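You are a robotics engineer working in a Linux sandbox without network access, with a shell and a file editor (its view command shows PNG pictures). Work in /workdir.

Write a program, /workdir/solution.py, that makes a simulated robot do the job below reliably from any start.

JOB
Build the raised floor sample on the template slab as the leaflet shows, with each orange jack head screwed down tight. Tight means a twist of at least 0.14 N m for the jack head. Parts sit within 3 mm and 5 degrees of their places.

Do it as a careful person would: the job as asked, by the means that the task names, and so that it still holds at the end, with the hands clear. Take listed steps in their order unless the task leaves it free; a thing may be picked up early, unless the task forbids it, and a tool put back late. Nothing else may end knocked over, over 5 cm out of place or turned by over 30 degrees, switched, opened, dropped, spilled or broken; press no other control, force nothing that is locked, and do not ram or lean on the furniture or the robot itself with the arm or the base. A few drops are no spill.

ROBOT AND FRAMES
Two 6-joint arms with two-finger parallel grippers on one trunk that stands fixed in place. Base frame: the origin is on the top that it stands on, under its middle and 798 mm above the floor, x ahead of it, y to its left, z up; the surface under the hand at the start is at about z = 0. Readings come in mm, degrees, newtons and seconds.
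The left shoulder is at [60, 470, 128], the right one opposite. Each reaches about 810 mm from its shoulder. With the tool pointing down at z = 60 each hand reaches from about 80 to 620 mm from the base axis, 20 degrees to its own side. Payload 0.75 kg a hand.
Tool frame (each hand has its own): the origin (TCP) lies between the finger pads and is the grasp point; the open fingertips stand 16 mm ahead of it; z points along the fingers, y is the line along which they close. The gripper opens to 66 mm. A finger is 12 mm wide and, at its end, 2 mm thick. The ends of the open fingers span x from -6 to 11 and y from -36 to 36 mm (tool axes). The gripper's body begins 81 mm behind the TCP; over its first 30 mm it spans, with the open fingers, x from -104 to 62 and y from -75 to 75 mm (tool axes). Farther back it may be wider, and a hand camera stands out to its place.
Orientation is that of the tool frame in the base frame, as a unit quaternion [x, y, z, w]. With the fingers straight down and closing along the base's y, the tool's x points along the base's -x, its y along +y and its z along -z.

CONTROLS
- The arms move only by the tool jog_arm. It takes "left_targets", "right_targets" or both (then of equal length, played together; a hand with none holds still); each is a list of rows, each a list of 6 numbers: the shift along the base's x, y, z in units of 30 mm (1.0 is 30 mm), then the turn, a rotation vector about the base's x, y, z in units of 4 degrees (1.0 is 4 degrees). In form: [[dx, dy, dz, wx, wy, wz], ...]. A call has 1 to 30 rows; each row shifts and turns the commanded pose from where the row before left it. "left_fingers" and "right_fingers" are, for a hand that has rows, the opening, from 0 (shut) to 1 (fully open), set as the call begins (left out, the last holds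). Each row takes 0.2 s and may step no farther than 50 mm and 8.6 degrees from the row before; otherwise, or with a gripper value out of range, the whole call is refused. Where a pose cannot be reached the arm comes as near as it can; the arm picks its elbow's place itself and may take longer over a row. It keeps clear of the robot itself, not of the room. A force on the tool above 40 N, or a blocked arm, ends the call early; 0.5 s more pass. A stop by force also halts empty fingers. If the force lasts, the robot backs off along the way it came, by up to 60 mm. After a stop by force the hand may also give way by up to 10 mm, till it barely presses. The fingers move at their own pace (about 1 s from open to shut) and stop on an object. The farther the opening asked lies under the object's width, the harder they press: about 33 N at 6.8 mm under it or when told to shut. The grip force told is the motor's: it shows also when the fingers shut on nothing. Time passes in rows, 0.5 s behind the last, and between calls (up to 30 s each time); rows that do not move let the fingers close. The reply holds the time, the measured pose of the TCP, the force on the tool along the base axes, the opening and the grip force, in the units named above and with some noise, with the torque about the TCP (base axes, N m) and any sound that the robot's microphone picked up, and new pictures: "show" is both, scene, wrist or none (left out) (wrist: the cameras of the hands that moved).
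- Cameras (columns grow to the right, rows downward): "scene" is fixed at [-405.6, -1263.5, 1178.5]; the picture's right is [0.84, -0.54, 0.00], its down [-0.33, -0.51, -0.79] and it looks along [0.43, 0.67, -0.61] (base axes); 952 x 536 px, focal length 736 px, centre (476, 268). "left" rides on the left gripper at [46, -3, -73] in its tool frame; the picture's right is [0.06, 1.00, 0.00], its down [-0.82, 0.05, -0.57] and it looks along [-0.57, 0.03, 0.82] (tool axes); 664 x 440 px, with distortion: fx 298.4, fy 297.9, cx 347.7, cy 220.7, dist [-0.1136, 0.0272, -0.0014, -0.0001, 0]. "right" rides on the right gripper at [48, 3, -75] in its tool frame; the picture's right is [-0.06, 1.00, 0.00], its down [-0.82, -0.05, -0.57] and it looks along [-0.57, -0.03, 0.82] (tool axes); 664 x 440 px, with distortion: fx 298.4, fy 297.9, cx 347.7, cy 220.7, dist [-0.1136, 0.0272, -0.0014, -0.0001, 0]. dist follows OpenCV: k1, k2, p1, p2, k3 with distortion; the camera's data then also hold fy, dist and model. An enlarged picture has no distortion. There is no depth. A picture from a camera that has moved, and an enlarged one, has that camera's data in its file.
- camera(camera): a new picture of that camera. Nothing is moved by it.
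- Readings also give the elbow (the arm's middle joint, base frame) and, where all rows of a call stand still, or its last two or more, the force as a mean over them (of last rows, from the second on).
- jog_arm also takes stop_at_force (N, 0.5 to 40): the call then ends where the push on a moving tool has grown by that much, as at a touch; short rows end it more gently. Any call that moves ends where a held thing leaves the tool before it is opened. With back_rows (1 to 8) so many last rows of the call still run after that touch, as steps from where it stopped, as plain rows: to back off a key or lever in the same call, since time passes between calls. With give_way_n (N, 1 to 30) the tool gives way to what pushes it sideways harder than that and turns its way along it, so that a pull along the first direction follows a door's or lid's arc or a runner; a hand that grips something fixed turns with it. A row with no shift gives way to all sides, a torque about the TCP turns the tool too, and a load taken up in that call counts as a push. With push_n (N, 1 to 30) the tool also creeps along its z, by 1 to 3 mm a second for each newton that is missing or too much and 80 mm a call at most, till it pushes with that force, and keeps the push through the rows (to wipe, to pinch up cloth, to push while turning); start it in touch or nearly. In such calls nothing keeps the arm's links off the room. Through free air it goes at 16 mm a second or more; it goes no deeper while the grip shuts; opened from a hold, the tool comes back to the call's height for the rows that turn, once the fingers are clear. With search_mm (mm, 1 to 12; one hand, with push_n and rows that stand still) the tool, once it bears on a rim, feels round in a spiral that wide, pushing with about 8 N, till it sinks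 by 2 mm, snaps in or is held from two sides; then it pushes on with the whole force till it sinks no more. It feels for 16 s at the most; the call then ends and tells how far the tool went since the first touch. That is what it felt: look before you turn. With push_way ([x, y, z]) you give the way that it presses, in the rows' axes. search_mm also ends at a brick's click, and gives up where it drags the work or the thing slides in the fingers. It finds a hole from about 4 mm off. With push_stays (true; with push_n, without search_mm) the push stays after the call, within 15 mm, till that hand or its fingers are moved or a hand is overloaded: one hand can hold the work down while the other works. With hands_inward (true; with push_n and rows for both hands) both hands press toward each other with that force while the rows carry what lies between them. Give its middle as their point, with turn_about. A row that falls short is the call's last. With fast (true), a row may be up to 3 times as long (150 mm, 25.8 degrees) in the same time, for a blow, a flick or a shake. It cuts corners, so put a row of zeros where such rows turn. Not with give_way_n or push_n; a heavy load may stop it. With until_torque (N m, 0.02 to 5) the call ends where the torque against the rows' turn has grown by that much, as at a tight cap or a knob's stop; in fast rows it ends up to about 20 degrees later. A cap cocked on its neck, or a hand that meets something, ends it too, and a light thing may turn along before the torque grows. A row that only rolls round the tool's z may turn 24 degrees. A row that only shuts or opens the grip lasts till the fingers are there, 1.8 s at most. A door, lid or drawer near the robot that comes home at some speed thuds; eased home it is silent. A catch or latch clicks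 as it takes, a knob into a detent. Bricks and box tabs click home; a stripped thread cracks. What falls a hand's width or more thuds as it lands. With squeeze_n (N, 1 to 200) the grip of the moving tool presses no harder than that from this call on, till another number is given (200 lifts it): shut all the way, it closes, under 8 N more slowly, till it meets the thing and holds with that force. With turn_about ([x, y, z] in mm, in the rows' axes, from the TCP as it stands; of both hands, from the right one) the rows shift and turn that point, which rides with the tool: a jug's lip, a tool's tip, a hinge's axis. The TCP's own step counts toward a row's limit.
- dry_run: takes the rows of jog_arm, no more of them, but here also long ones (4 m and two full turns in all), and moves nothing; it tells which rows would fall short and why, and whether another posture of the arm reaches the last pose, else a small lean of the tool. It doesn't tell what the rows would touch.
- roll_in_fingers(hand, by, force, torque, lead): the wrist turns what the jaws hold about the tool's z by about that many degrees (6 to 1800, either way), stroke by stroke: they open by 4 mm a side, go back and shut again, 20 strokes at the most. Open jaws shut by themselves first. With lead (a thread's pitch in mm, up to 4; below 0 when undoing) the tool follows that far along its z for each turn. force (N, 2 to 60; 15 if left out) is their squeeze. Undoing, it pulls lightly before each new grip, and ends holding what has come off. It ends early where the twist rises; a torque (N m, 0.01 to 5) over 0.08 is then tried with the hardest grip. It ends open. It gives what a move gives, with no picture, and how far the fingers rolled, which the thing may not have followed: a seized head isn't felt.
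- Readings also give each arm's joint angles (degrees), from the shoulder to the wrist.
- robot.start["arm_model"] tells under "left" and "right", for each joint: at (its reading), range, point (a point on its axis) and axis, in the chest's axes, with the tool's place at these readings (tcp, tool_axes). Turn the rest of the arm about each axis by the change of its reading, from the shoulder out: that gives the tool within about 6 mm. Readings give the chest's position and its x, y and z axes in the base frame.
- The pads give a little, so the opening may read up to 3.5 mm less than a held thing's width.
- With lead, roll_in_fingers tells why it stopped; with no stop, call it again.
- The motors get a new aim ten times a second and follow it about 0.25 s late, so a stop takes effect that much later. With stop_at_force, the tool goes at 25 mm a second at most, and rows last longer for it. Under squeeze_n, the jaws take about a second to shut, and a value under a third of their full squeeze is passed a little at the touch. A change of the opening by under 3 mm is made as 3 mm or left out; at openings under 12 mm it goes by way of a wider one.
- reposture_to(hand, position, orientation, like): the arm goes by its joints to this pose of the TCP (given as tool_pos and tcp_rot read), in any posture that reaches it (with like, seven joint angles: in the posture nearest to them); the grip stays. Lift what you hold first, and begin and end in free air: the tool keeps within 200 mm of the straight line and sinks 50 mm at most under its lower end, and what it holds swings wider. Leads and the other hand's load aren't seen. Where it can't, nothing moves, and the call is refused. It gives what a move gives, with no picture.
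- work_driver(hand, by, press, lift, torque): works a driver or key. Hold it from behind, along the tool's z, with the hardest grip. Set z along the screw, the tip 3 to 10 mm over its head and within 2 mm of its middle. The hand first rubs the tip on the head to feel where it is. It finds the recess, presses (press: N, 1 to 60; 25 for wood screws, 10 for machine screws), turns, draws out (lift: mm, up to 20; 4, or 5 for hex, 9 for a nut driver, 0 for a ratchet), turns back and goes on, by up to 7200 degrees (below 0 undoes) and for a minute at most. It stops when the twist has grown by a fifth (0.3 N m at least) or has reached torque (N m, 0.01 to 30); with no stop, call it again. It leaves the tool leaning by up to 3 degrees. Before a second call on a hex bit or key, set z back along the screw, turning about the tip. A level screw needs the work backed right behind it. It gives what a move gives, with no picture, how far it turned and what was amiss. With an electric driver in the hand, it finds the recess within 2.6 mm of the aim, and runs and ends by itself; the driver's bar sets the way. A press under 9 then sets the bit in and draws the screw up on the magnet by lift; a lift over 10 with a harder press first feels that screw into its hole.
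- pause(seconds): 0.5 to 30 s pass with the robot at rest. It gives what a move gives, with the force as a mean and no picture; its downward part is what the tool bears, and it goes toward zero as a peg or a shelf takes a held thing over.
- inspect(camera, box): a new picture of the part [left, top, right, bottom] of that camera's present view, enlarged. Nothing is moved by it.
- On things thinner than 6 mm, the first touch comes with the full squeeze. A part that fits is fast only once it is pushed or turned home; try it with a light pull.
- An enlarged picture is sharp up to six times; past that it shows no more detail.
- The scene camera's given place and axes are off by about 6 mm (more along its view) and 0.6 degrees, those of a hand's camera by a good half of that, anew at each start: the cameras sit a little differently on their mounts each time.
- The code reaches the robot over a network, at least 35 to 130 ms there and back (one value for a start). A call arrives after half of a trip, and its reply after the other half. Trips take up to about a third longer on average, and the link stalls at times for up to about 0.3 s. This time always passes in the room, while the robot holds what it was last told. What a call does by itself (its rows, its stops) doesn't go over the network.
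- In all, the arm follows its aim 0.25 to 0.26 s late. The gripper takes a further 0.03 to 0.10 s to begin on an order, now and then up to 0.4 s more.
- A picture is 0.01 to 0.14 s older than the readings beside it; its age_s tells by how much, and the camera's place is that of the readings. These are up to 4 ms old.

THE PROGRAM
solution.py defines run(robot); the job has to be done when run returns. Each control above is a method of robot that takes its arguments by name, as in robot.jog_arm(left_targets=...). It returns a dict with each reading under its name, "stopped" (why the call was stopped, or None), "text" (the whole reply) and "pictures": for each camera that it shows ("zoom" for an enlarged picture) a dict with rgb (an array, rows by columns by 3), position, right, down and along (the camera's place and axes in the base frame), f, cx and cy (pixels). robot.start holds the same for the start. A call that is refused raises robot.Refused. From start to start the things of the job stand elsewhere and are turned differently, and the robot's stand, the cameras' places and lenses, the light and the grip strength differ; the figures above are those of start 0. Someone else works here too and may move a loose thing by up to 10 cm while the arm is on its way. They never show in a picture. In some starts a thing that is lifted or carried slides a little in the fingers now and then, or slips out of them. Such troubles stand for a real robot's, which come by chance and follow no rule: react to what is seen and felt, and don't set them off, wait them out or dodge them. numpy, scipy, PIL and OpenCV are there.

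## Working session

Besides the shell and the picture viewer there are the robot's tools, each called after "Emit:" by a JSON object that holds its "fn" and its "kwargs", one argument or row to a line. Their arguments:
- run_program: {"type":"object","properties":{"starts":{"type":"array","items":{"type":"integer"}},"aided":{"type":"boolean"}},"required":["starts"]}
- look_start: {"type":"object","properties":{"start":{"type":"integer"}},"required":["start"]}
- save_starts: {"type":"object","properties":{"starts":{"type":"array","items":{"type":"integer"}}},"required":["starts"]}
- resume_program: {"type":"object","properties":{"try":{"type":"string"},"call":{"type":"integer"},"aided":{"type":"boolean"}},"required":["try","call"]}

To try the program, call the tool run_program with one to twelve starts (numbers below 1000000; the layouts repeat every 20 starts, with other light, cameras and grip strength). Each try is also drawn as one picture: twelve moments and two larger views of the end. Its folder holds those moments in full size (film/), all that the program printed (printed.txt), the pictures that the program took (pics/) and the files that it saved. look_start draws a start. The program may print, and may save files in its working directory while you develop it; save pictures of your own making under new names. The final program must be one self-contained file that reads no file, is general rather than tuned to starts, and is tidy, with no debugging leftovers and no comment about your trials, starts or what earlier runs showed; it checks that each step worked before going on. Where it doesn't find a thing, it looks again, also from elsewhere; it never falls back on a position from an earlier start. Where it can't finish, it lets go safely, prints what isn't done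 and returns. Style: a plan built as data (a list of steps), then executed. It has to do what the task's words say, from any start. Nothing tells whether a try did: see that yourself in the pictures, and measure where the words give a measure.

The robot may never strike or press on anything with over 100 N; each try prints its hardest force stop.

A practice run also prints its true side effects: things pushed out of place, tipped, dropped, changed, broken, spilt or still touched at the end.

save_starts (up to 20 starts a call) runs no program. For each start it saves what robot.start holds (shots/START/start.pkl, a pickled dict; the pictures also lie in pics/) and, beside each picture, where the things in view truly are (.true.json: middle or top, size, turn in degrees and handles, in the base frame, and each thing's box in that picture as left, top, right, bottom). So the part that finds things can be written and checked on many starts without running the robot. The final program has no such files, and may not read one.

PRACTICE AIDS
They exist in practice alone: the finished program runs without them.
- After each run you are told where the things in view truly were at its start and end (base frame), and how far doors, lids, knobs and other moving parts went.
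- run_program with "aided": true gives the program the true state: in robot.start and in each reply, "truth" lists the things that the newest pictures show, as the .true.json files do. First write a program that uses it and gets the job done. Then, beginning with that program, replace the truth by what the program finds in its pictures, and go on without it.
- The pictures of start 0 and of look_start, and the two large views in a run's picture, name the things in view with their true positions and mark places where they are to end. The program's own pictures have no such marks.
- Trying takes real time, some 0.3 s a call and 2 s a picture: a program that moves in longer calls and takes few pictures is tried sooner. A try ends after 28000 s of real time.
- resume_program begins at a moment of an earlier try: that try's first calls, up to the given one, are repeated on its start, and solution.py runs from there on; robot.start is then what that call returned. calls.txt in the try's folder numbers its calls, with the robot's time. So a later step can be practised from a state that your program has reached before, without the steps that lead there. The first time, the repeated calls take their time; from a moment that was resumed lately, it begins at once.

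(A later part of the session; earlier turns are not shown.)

Emit:
{"fn": "run_program", "kwargs": {
  "starts": [164,168,170,171,174,176,177,178]
}}

```text
start 164: the program ran to its end; ended at 1250 s after 823 calls; force stops 0; side effects: none; picture: runs/027_start164/film.png
truly, at the start (base frame, mm): jack foot middle [478.0, 251.0, 29.0], turned -89.0 degrees; jack foot middle [368.0, -293.0, 29.0], turned -95.0 degrees; jack foot middle [285.0, 255.0, 29.0], turned -90.0 degrees; jack foot middle [269.0, -317.0, 29.0], turned 134.0 degrees; pine batten middle [350.0, -225.0, 31.0], turned 0.0 degrees; drilled floorboard middle [530.0, -140.0, 17.0], turned 0.0 degrees; pine batten middle [350.0, 165.0, 31.0], turned 0.0 degrees; drilled floorboard middle [530.0, 80.0, 17.0], turned 0.0 degrees; jack head middle [507.0, 348.0, 35.0], turned 38.0 degrees; jack head middle [513.0, -370.0, 35.0], turned 81.0 degrees; jack head middle [400.0, 262.0, 35.0], turned -162.0 degrees; jack head middle [320.0, -411.0, 35.0], turned 25.0 degrees; template slab middle [345.0, -30.0, 22.0], turned -90.0 degrees; teal work board middle [495.0, -30.0, 5.0], turned -90.0 degrees; leaflet middle [684.0, -30.0, 142.0], turned -90.0 degrees
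truly, at the end (base frame, mm): jack foot middle [404.0, 66.0, 49.0], turned 179.0 degrees; jack foot middle [284.0, -125.0, 49.0], turned -1.0 degrees; jack foot middle [284.0, 66.0, 49.0], turned -91.0 degrees; jack foot middle [404.0, -125.0, 49.0], turned 179.0 degrees; pine batten middle [345.0, -230.0, 31.0], turned 0.0 degrees; drilled floorboard middle [530.0, -140.0, 17.0], turned 0.0 degrees; pine batten middle [330.0, 142.0, 31.0], turned 2.0 degrees; drilled floorboard middle [530.0, 80.0, 17.0], turned 0.0 degrees; jack head middle [404.0, 66.0, 75.0], turned -49.0 degrees; jack head middle [404.0, -125.0, 75.0], turned -162.0 degrees; jack head middle [284.0, 66.0, 75.0], turned -162.0 degrees; jack head middle [284.0, -125.0, 75.0], turned 114.0 degrees
the batten has shifted in the fingers
the batten has shifted in the fingers
the batten has shifted in the fingers
the batten has shifted in the fingers
the batten has shifted in the fingers
the batten has shifted in the fingers
the batten has shifted in the fingers
the batten has shifted in the fingers
the batten has shifted in the fingers
Not done: set batten at (60, 0); set batten at (-60, 0); set floorboard at (0, 28.5); set floorboard at (0, -28.5); check floorboard at (0, 28.5)

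start 168: the program ran to its end; ended at 1113 s after 749 calls; force stops 0; side effects: none; picture: runs/027_start168/film.png
truly, at the start (base frame, mm): jack foot middle [315.0, 468.0, 20.0], turned -148.0 degrees; jack foot middle [499.0, -390.0, 29.0], turned -15.0 degrees; jack foot middle [281.0, 266.0, 29.0], turned 31.0 degrees; jack foot middle [307.0, -333.0, 29.0], turned -72.0 degrees; pine batten middle [350.0, -225.0, 31.0], turned 0.0 degrees; drilled floorboard middle [530.0, -140.0, 17.0], turned 0.0 degrees; pine batten middle [307.0, 177.0, 31.0], turned 179.0 degrees; drilled floorboard middle [530.0, 80.0, 17.0], turned 0.0 degrees; jack head middle [486.0, 393.0, 35.0], turned -67.0 degrees; jack head middle [397.0, -290.0, 35.0], turned -18.0 degrees; jack head middle [519.0, 243.0, 35.0], turned -17.0 degrees; jack head middle [322.0, -457.0, 35.0], turned 160.0 degrees; template slab middle [345.0, -30.0, 22.0], turned -90.0 degrees; teal work board middle [495.0, -30.0, 5.0], turned -90.0 degrees; leaflet middle [684.0, -30.0, 142.0], turned -90.0 degrees
truly, at the end (base frame, mm): jack foot middle [285.0, 66.0, 49.0], turned 90.0 degrees; jack foot middle [285.0, -124.0, 49.0], turned 90.0 degrees; jack foot middle [404.0, 65.0, 49.0], turned -1.0 degrees; jack foot middle [405.0, -124.0, 49.0], turned -1.0 degrees; pine batten middle [404.0, -29.0, 106.0], turned 90.0 degrees; drilled floorboard middle [345.0, -58.0, 121.0], turned -90.0 degrees; pine batten middle [285.0, -28.0, 106.0], turned 90.0 degrees; drilled floorboard middle [344.0, 1.0, 121.0], turned 90.0 degrees; jack head middle [404.0, 65.0, 75.0], turned 172.0 degrees; jack head middle [285.0, -124.0, 75.0], turned -19.0 degrees; jack head middle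 [285.0, 66.0, 75.0], turned -48.0 degrees

start 170: the program ran to its end; ended at 1189 s after 799 calls; force stops 0; side effects: none; picture: runs/027_start170/film.png
truly, at the start (base frame, mm): jack foot middle [491.0, 258.0, 29.0], turned -35.0 degrees; jack foot middle [433.0, -375.0, 29.0], turned -37.0 degrees; jack foot middle [499.0, 379.0, 29.0], turned -54.0 degrees; jack foot middle [269.0, -333.0, 29.0], turned 180.0 degrees; pine batten middle [350.0, -225.0, 31.0], turned 0.0 degrees; drilled floorboard middle [530.0, -140.0, 17.0], turned 0.0 degrees; pine batten middle [350.0, 165.0, 31.0], turned 0.0 degrees; drilled floorboard middle [530.0, 80.0, 17.0], turned 0.0 degrees; jack head middle [302.0, 272.0, 35.0], turned 39.0 degrees; jack head middle [409.0, -490.0, 25.0], turned -36.0 degrees; jack head middle [367.0, 471.0, 26.0], turned 166.0 degrees; jack head middle [291.0, -452.0, 35.0], turned 25.0 degrees; template slab middle [345.0, -30.0, 22.0], turned -90.0 degrees; teal work board middle [495.0, -30.0, 5.0], turned -90.0 degrees; leaflet middle [684.0, -30.0, 142.0], turned -90.0 degrees
truly, at the end (base frame, mm): jack foot middle [405.0, 65.0, 49.0], turned -90.0 degrees; jack foot middle [285.0, -124.0, 49.0], turned 0.0 degrees; jack foot middle [285.0, 66.0, 49.0], turned -90.0 degrees; jack foot middle [405.0, -124.0, 49.0], turned 180.0 degrees; pine batten middle [406.0, -29.0, 106.0], turned -90.0 degrees; drilled floorboard middle [346.0, -58.0, 121.0], turned -90.0 degrees; pine batten middle [285.0, -29.0, 106.0], turned -90.0 degrees; drilled floorboard middle [345.0, 1.0, 121.0], turned 90.0 degrees; jack head middle [405.0, 65.0, 75.0], turned -53.0 degrees; jack head middle [285.0, -124.0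, 75.0], turned 96.0 degrees; jack head middle [285.0, 66.0, 75.0], turned 164.0 degrees

start 171: the program ran to its end; ended at 1277 s after 811 calls; force stops 0; side effects: none; picture: runs/027_start171/film.png
truly, at the start (base frame, mm): jack foot middle [370.0, 439.0, 25.0], turned 57.0 degrees; jack foot middle [480.0, -332.0, 29.0], turned 12.0 degrees; jack foot middle [529.0, 281.0, 29.0], turned 112.0 degrees; jack foot middle [306.0, -307.0, 29.0], turned 154.0 degrees; pine batten middle [350.0, -225.0, 31.0], turned 0.0 degrees; drilled floorboard middle [530.0, -140.0, 17.0], turned 0.0 degrees; pine batten middle [350.0, 165.0, 31.0], turned 0.0 degrees; drilled floorboard middle [530.0, 80.0, 17.0], turned 0.0 degrees; jack head middle [492.0, 396.0, 35.0], turned 20.0 degrees; jack head middle [450.0, -447.0, 35.0], turned 65.0 degrees; jack head middle [293.0, 298.0, 35.0], turned 81.0 degrees; jack head middle [330.0, -451.0, 35.0], turned 60.0 degrees; template slab middle [345.0, -30.0, 22.0], turned -90.0 degrees; teal work board middle [495.0, -30.0, 5.0], turned -90.0 degrees; leaflet middle [684.0, -30.0, 142.0], turned -90.0 degrees
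truly, at the end (base frame, mm): jack foot middle [285.0, 65.0, 49.0], turned -91.0 degrees; jack foot middle [404.0, -125.0, 49.0], turned 89.0 degrees; jack foot middle [405.0, 65.0, 49.0], turned -1.0 degrees; jack foot middle [285.0, -125.0, 49.0], turned 179.0 degrees; pine batten middle [404.0, -30.0, 106.0], turned 90.0 degrees; drilled floorboard middle [345.0, -58.0, 121.0], turned -90.0 degrees; pine batten middle [284.0, -30.0, 106.0], turned -90.0 degrees; drilled floorboard middle [344.0, -1.0, 121.0], turned 90.0 degrees; jack head middle [405.0, 65.0, 75.0], turned -68.0 degrees; jack head middle [404.0, -125.0, 75.0], turned 153.0 degrees; jack head middle [285.0, 65.0, 75.0], turned 49.0 degrees; jack head middle [285.0, -125.0, 75.0], turned 0.0 degrees
the right arm stopped: stopped in row 1 (right hand): the held thing left the tool; the commanded pose is now the measured one
the left arm stopped: stopped in row 7 (left hand): the held thing left the tool; the commanded pose is now the measured one
the right arm stopped: stopped in row 17 (right hand): the held thing left the tool; the commanded pose is now the measured one

start 174: the program ran to its end; ended at 1187 s after 790 calls; force stops 0; side effects: none; picture: runs/027_start174/film.png
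truly, at the start (base frame, mm): jack foot middle [530.0, 310.0, 29.0], turned 104.0 degrees; jack foot middle [550.0, -320.0, 29.0], turned -138.0 degrees; jack foot middle [285.0, 255.0, 29.0], turned -90.0 degrees; jack foot middle [316.0, -368.0, 29.0], turned 150.0 degrees; pine batten middle [350.0, -225.0, 31.0], turned 0.0 degrees; drilled floorboard middle [530.0, -140.0, 17.0], turned 0.0 degrees; pine batten middle [350.0, 165.0, 31.0], turned 0.0 degrees; drilled floorboard middle [530.0, 80.0, 17.0], turned 0.0 degrees; jack head middle [406.0, 395.0, 35.0], turned -78.0 degrees; jack head middle [423.0, -446.0, 35.0], turned -4.0 degrees; jack head middle [370.0, 250.0, 35.0], turned 117.0 degrees; jack head middle [325.0, -499.0, 25.0], turned -104.0 degrees; template slab middle [345.0, -30.0, 22.0], turned -90.0 degrees; teal work board middle [495.0, -30.0, 5.0], turned -90.0 degrees; leaflet middle [684.0, -30.0, 142.0], turned -90.0 degrees
truly, at the end (base frame, mm): jack foot middle [404.0, 66.0, 49.0], turned -1.0 degrees; jack foot middle [404.0, -124.0, 49.0], turned 0.0 degrees; jack foot middle [284.0, 66.0, 49.0], turned -91.0 degrees; jack foot middle [284.0, -124.0, 49.0], turned -90.0 degrees; pine batten middle [404.0, -30.0, 106.0], turned -90.0 degrees; drilled floorboard middle [343.0, -59.0, 121.0], turned -90.0 degrees; pine batten middle [284.0, -29.0, 106.0], turned -90.0 degrees; drilled floorboard middle [344.0, 0.0, 121.0], turned 90.0 degrees; jack head middle [404.0, 66.0, 75.0], turned -169.0 degrees; jack head middle [404.0, -124.0, 75.0], turned 84.0 degrees; jack head middle [284.0, 66.0, 75.0], turned 149.0 degrees; jack head middle [284.0, -124.0, 75.0], turned 49.0 degrees

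start 176: the program ran to its end; ended at 1206 s after 796 calls; force stops 0; side effects: none; picture: runs/027_start176/film.png
truly, at the start (base frame, mm): jack foot middle [312.0, 258.0, 29.0], turned 125.0 degrees; jack foot middle [510.0, -406.0, 29.0], turned 60.0 degrees; jack foot middle [281.0, 447.0, 20.0], turned 2.0 degrees; jack foot middle [267.0, -352.0, 29.0], turned 93.0 degrees; pine batten middle [350.0, -225.0, 31.0], turned 0.0 degrees; drilled floorboard middle [530.0, -140.0, 17.0], turned 0.0 degrees; pine batten middle [350.0, 165.0, 31.0], turned 0.0 degrees; drilled floorboard middle [530.0, 80.0, 17.0], turned 0.0 degrees; jack head middle [502.0, 452.0, 26.0], turned -176.0 degrees; jack head middle [367.0, -400.0, 35.0], turned 23.0 degrees; jack head middle [444.0, 357.0, 35.0], turned 168.0 degrees; jack head middle [428.0, -302.0, 35.0], turned -124.0 degrees; template slab middle [345.0, -30.0, 22.0], turned -90.0 degrees; teal work board middle [495.0, -30.0, 5.0], turned -90.0 degrees; leaflet middle [684.0, -30.0, 142.0], turned -90.0 degrees
truly, at the end (base frame, mm): jack foot middle [404.0, 66.0, 49.0], turned 90.0 degrees; jack foot middle [285.0, -124.0, 49.0], turned 180.0 degrees; jack foot middle [284.0, 66.0, 49.0], turned 0.0 degrees; jack foot middle [405.0, -124.0, 49.0], turned 180.0 degrees; pine batten middle [404.0, -28.0, 106.0], turned 90.0 degrees; drilled floorboard middle [344.0, -57.0, 121.0], turned -90.0 degrees; pine batten middle [284.0, -28.0, 106.0], turned -90.0 degrees; drilled floorboard middle [344.0, 1.0, 121.0], turned 90.0 degrees; jack head middle [284.0, 66.0, 75.0], turned 154.0 degrees; jack head middle [285.0, -124.0, 75.0], turned -7.0 degrees; jack head middle [404.0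, 66.0, 75.0], turned 78.0 degrees; jack head middle [405.0, -124.0, 75.0], turned -34.0 degrees
the fingers missed the jack foot
the left arm stopped: stopped in row 10 (left hand): the held thing left the tool; the commanded pose is now the measured one
the left arm stopped: stopped in row 5 (left hand): the held thing left the tool; the commanded pose is now the measured one

start 177: the program ran to its end; ended at 1088 s after 714 calls; force stops 0; side effects: none; picture: runs/027_start177/film.png
truly, at the start (base frame, mm): jack foot middle [299.0, 354.0, 20.0], turned -43.0 degrees; jack foot middle [494.0, -523.0, 29.0], turned 107.0 degrees; jack foot middle [531.0, 356.0, 20.0], turned 101.0 degrees; jack foot middle [428.0, -423.0, 29.0], turned -157.0 degrees; pine batten middle [350.0, -325.0, 31.0], turned 0.0 degrees; drilled floorboard middle [531.0, -268.0, 17.0], turned 169.0 degrees; pine batten middle [350.0, 65.0, 31.0], turned 0.0 degrees; drilled floorboard middle [530.0, -20.0, 17.0], turned 0.0 degrees; jack head middle [507.0, 260.0, 35.0], turned -44.0 degrees; jack head middle [288.0, -398.0, 35.0], turned -39.0 degrees; jack head middle [336.0, 175.0, 35.0], turned -108.0 degrees; jack head middle [333.0, -532.0, 35.0], turned 36.0 degrees; template slab middle [345.0, -130.0, 22.0], turned -90.0 degrees; teal work board middle [495.0, -130.0, 5.0], turned -90.0 degrees; leaflet middle [684.0, -130.0, 142.0], turned -90.0 degrees
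truly, at the end (base frame, mm): jack foot middle [404.0, -35.0, 49.0], turned 179.0 degrees; jack foot middle [404.0, -225.0, 49.0], turned 179.0 degrees; jack foot middle [285.0, -35.0, 49.0], turned 0.0 degrees; jack foot middle [284.0, -224.0, 49.0], turned -90.0 degrees; pine batten middle [404.0, -129.0, 106.0], turned 90.0 degrees; drilled floorboard middle [344.0, -158.0, 121.0], turned -90.0 degrees; pine batten middle [284.0, -129.0, 106.0], turned -91.0 degrees; drilled floorboard middle [345.0, -100.0, 121.0], turned -90.0 degrees; jack head middle [404.0, -35.0, 75.0], turned -74.0 degrees; jack head middle [404.0, -225.0, 75.0], turned 50.0 degrees; jack head middle [285.0, -35.0, 75.0], turned -138.0 degrees; jack head middle [284.0, -224.0, 75.0], turned -24.0 degrees; template slab middle [344.0, -130.0, 22.0], turned -90.0 degrees

start 178: the program ran to its end; ended at 1342 s after 876 calls; force stops 0; side effects: none; picture: runs/027_start178/film.png
truly, at the start (base frame, mm): jack foot middle [463.0, 261.0, 29.0], turned -114.0 degrees; jack foot middle [499.0, -315.0, 29.0], turned 124.0 degrees; jack foot middle [363.0, 254.0, 29.0], turned -125.0 degrees; jack foot middle [500.0, -413.0, 29.0], turned -1.0 degrees; pine batten middle [350.0, -225.0, 31.0], turned 0.0 degrees; drilled floorboard middle [530.0, -140.0, 17.0], turned 0.0 degrees; pine batten middle [350.0, 165.0, 31.0], turned 0.0 degrees; drilled floorboard middle [530.0, 80.0, 17.0], turned 0.0 degrees; jack head middle [375.0, 427.0, 25.0], turned 16.0 degrees; jack head middle [297.0, -343.0, 35.0], turned 131.0 degrees; jack head middle [449.0, 387.0, 35.0], turned -6.0 degrees; jack head middle [297.0, -440.0, 35.0], turned -171.0 degrees; template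 slab middle [345.0, -30.0, 22.0], turned -90.0 degrees; teal work board middle [495.0, -30.0, 5.0], turned -90.0 degrees; leaflet middle [684.0, -30.0, 142.0], turned -90.0 degrees
truly, at the end (base frame, mm): jack foot middle [404.0, 66.0, 49.0], turned 180.0 degrees; jack foot middle [284.0, -124.0, 49.0], turned 180.0 degrees; jack foot middle [284.0, 66.0, 49.0], turned 180.0 degrees; jack foot middle [404.0, -124.0, 49.0], turned 90.0 degrees; pine batten middle [405.0, -28.0, 106.0], turned 90.0 degrees; drilled floorboard middle [344.0, -58.0, 121.0], turned -90.0 degrees; pine batten middle [285.0, -28.0, 106.0], turned -90.0 degrees; drilled floorboard middle [344.0, 1.0, 121.0], turned 90.0 degrees; jack head middle [284.0, 66.0, 75.0], turned -130.0 degrees; jack head middle [404.0, -124.0, 75.0], turned -140.0 degrees; jack head middle [404.0, 66.0, 75.0], turned -97.0 degrees; jack head middle [284.0, -124.0, 75.0], turned -52.0 degrees
a jack head isn't where it was
```

```bash
cd /workdir && python3 - <<'EOF'
import glob,cv2,numpy as np
r='runs/027_start164'
fs=sorted(glob.glob(r+'/pics/*_zoom.png'),key=lambda p:int(p.split('/')[-1].split('_')[0]))
fs=[f for f in fs if int(f.split('/')[-1].split('_')[0])>570][:12]
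ims=[]
for f in fs:
    im=cv2.resize(cv2.imread(f),(498,330),interpolation=cv2.INTER_AREA)
    cv2.putText(im,f.split('/')[-1][:3],(5,22),0,0.8,(0,255,255),2);ims.append(im)
cv2.imwrite('v_a.png',np.vstack([np.hstack(ims[i:i+4]) for i in (0,4,8)]))
EOF
ls runs/027_start164/pics | grep png | tail -45 | tr '\n' ' '; cat runs/027_start164/pics/$(ls runs/027_start164/pics | grep json | tail -1); cat t40.py | head -20
```

```text
239_zoom.png 241_zoom.png 321_zoom.png 323_zoom.png 331_zoom.png 351_zoom.png 353_zoom.png 428_zoom.png 431_zoom.png 439_zoom.png 459_zoom.png 461_zoom.png 532_zoom.png 534_zoom.png 543_zoom.png 560_zoom.png 562_zoom.png 635_zoom.png 638_zoom.png 645_zoom.png 647_zoom.png 666_zoom.png 673_zoom.png 675_zoom.png 692_zoom.png 700_zoom.png 702_zoom.png 719_zoom.png 726_zoom.png 728_zoom.png 748_zoom.png 755_zoom.png 757_zoom.png 774_zoom.png 781_zoom.png 783_zoom.png 800_zoom.png 807_zoom.png 809_zoom.png 826_zoom.png 833_zoom.png 835_zoom.png 853_zoom.png 860_zoom.png 862_zoom.png {"position": [350.9, -165.3, 219.4], "right": [-0.9962, -0.0798, -0.0342], "down": [-0.0808, 0.7085, 0.701], "along": [-0.0317, 0.7012, -0.7122], "f": 262.8, "cx": 346.8, "cy": 219.4, "age_s": 0.022}# offline detector test on the survey pictures of real runs
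import sys,dv,pickle,json,glob,time,numpy as np
import lib; from lib import *
np.set_printoptions(suppress=True,precision=2,linewidth=220)
K={'jack foot':FOOT,'jack head':HEAD,'pine batten':BATTEN,'drilled floorboard':BOARD}
def setup(run,step=1):
    L,P=dv.load(run);S=pickle.load(open(run+'/snaps.pkl','rb'));s=S[step]
    class R: pass
    r=R();r.start=dict(L[0][3]);r.start['pictures']={h:dv.pic(f'{run}/pics/000_{h}.png') for h in('left','right')}
    arms={}
    for h,(v,m,aim,g,lens) in zip(('right','left'),s['arms']):
        a=Arm(r,h);a.mount=m;a.model=Calibration(v,a.shoulder,m);a.gains=g;arms[h]=a
    site=Site(s['ground']);site.slab.T=s['slab'];site.parts=[Part(LAYERS[p[0]],p[1],place=p[3] if len(p)>3 else p[2]) for p in s['parts']]
    return L,P,S,arms,site
def view(arms,p):
    a=arms[p['cam']];a.take(p['read']);return a.view_of(p)
def truth(run,site):
    n=int(run.split('start')[1])%20
    t=json.load(open('shots/%d/pics/000_scene.true.json'%n));t=t if isinstance(t,list) else t['things']
    c=[e for e in t if e['name']=='template slab'][0]['centre'];M=site.slab.T@inv(flat(c[0],c[1],35))
```

View /workdir/v_a.png

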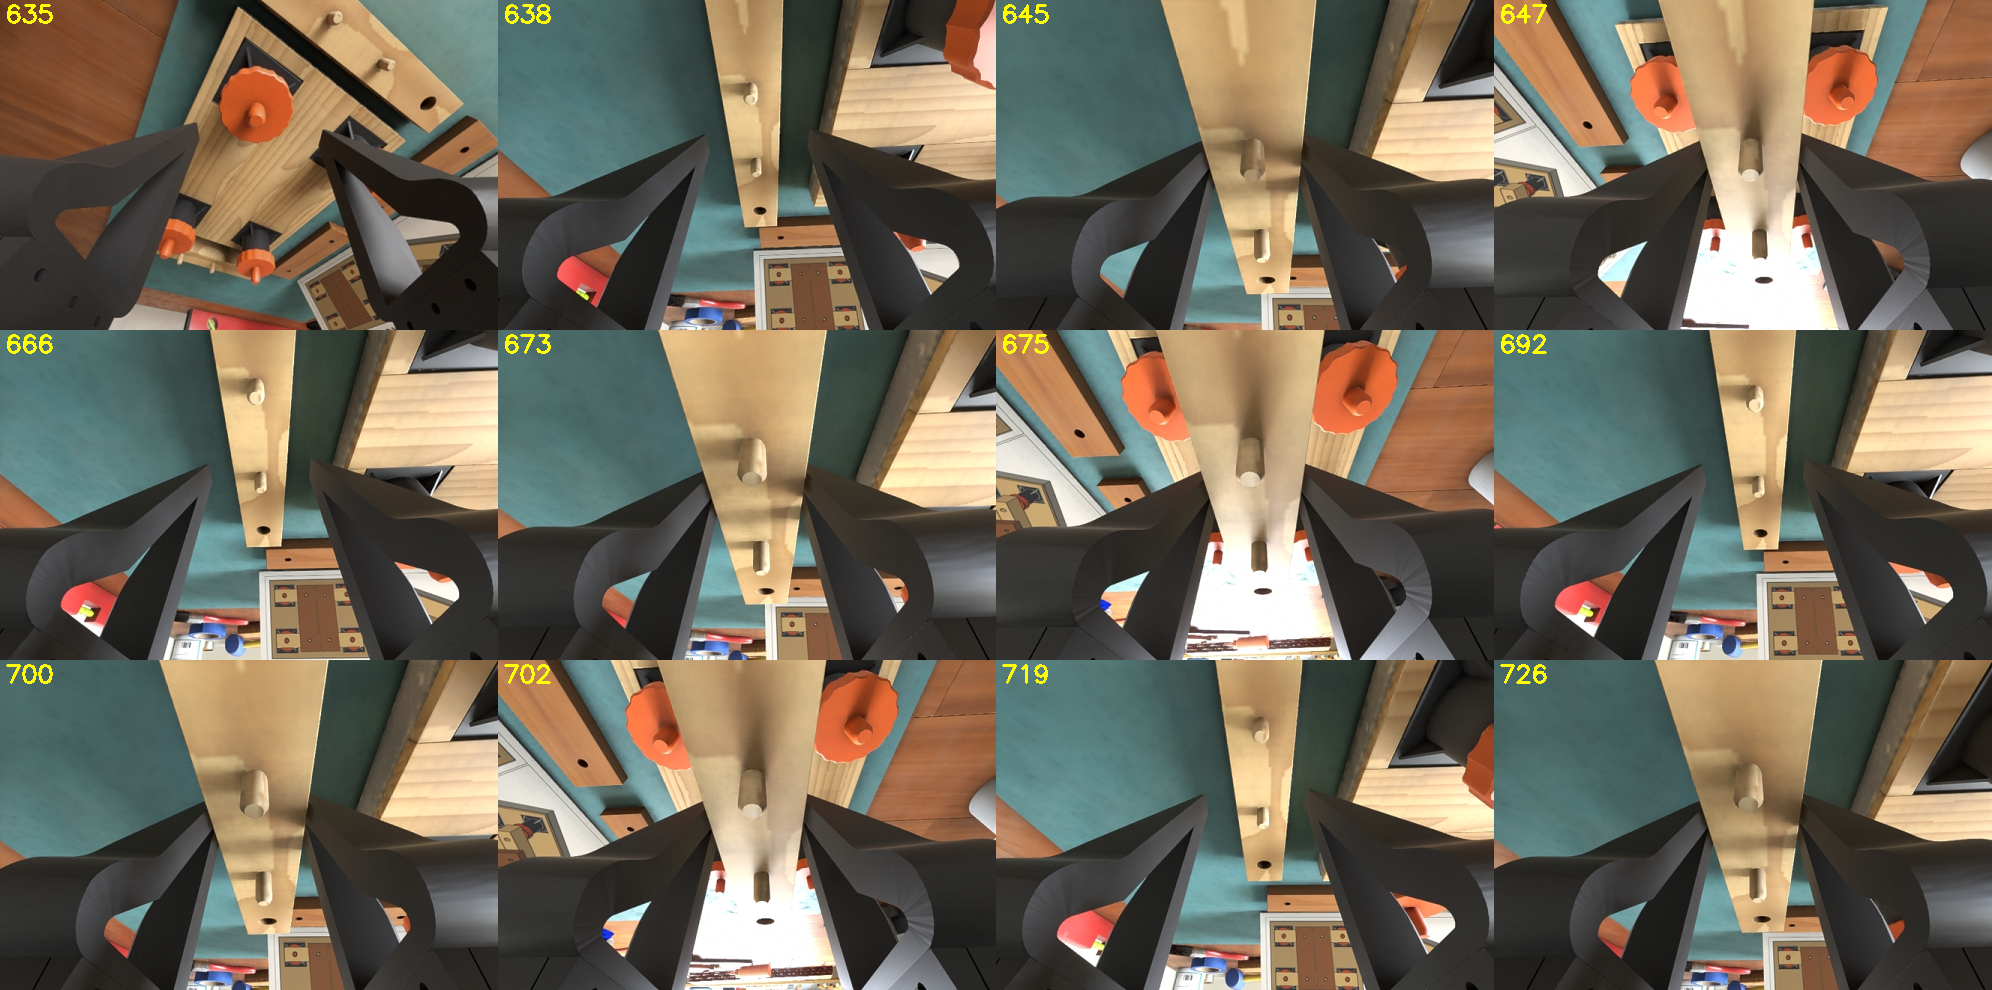

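```bash
cd /workdir && python3 - <<'EOF'
import glob,cv2,numpy as np
ims=[]
for r in sorted(glob.glob('runs/027_*')):
    f=sorted(glob.glob(r+'/pics/*_zoom.png'),key=lambda p:int(p.split('/')[-1].split('_')[0]))[-1]
    if r.endswith('164'): f=sorted(glob.glob(r+'/film/*.png'))[-1]
    im=cv2.resize(cv2.imread(f),(498,330),interpolation=cv2.INTER_AREA)
    cv2.putText(im,r[-3:],(5,22),0,0.8,(0,255,255),2);ims.append(im)
cv2.imwrite('v_a.png',np.vstack([np.hstack(ims[i:i+4]) for i in (0,4)]))
EOF
md5sum solution.py runs/027_start178/solution.py runs/025_start160/solution.py; cat runs/02[57]_*/printed.txt | grep -c "left the tool"; grep -l "left the tool" runs/02[57]_*/printed.txt
```

```text
420147bcece46309461303184da4dc9b  solution.py
420147bcece46309461303184da4dc9b  runs/027_start178/solution.py
420147bcece46309461303184da4dc9b  runs/025_start160/solution.py
8
runs/025_start161/printed.txt
runs/025_start169/printed.txt
runs/027_start171/printed.txt
runs/027_start176/printed.txt
```

View /workdir/v_a.png

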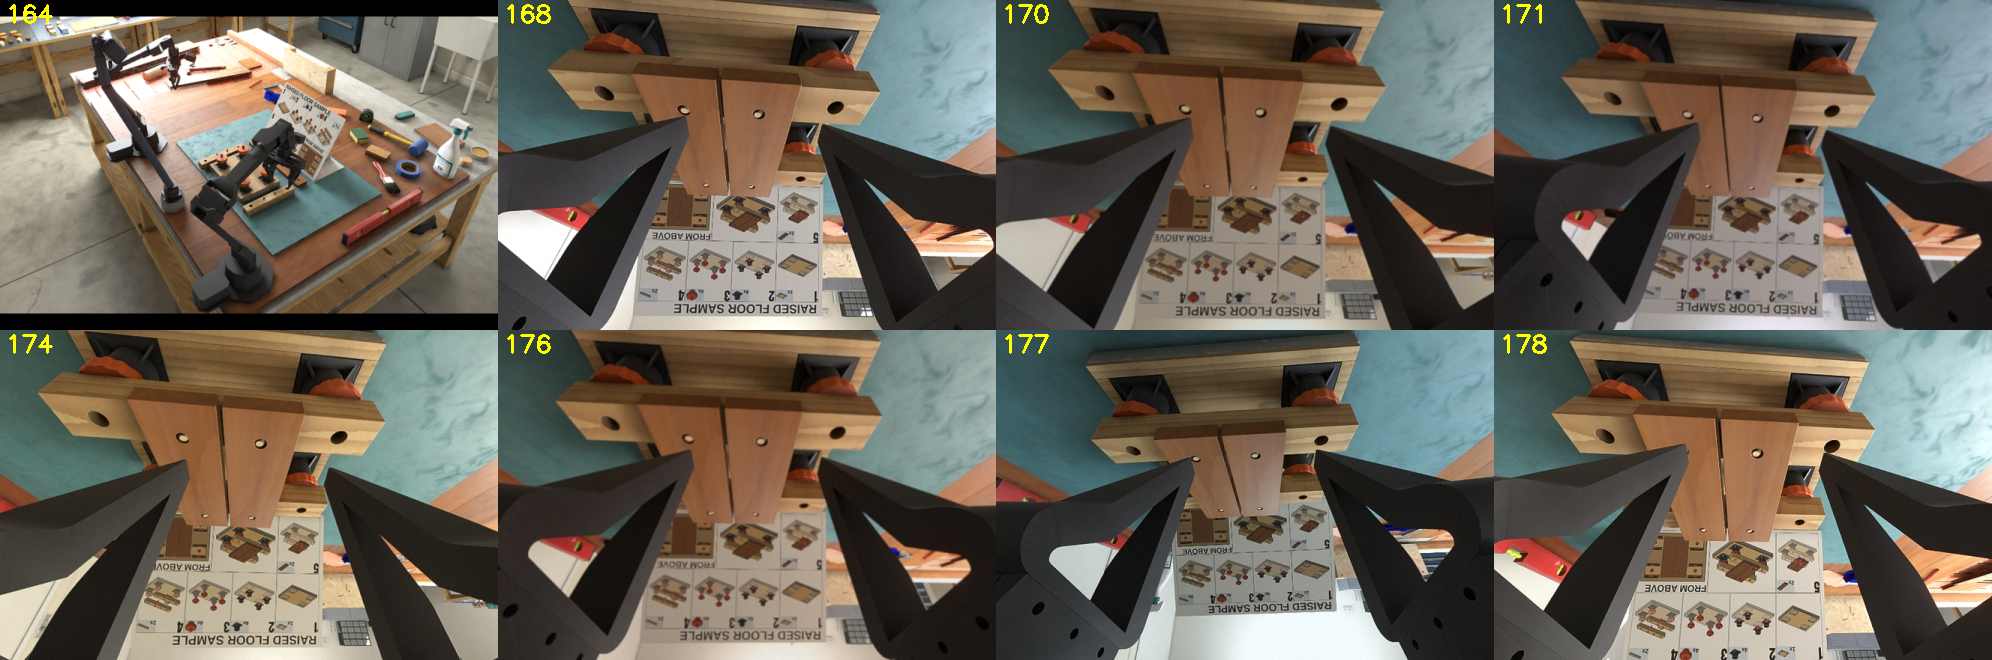

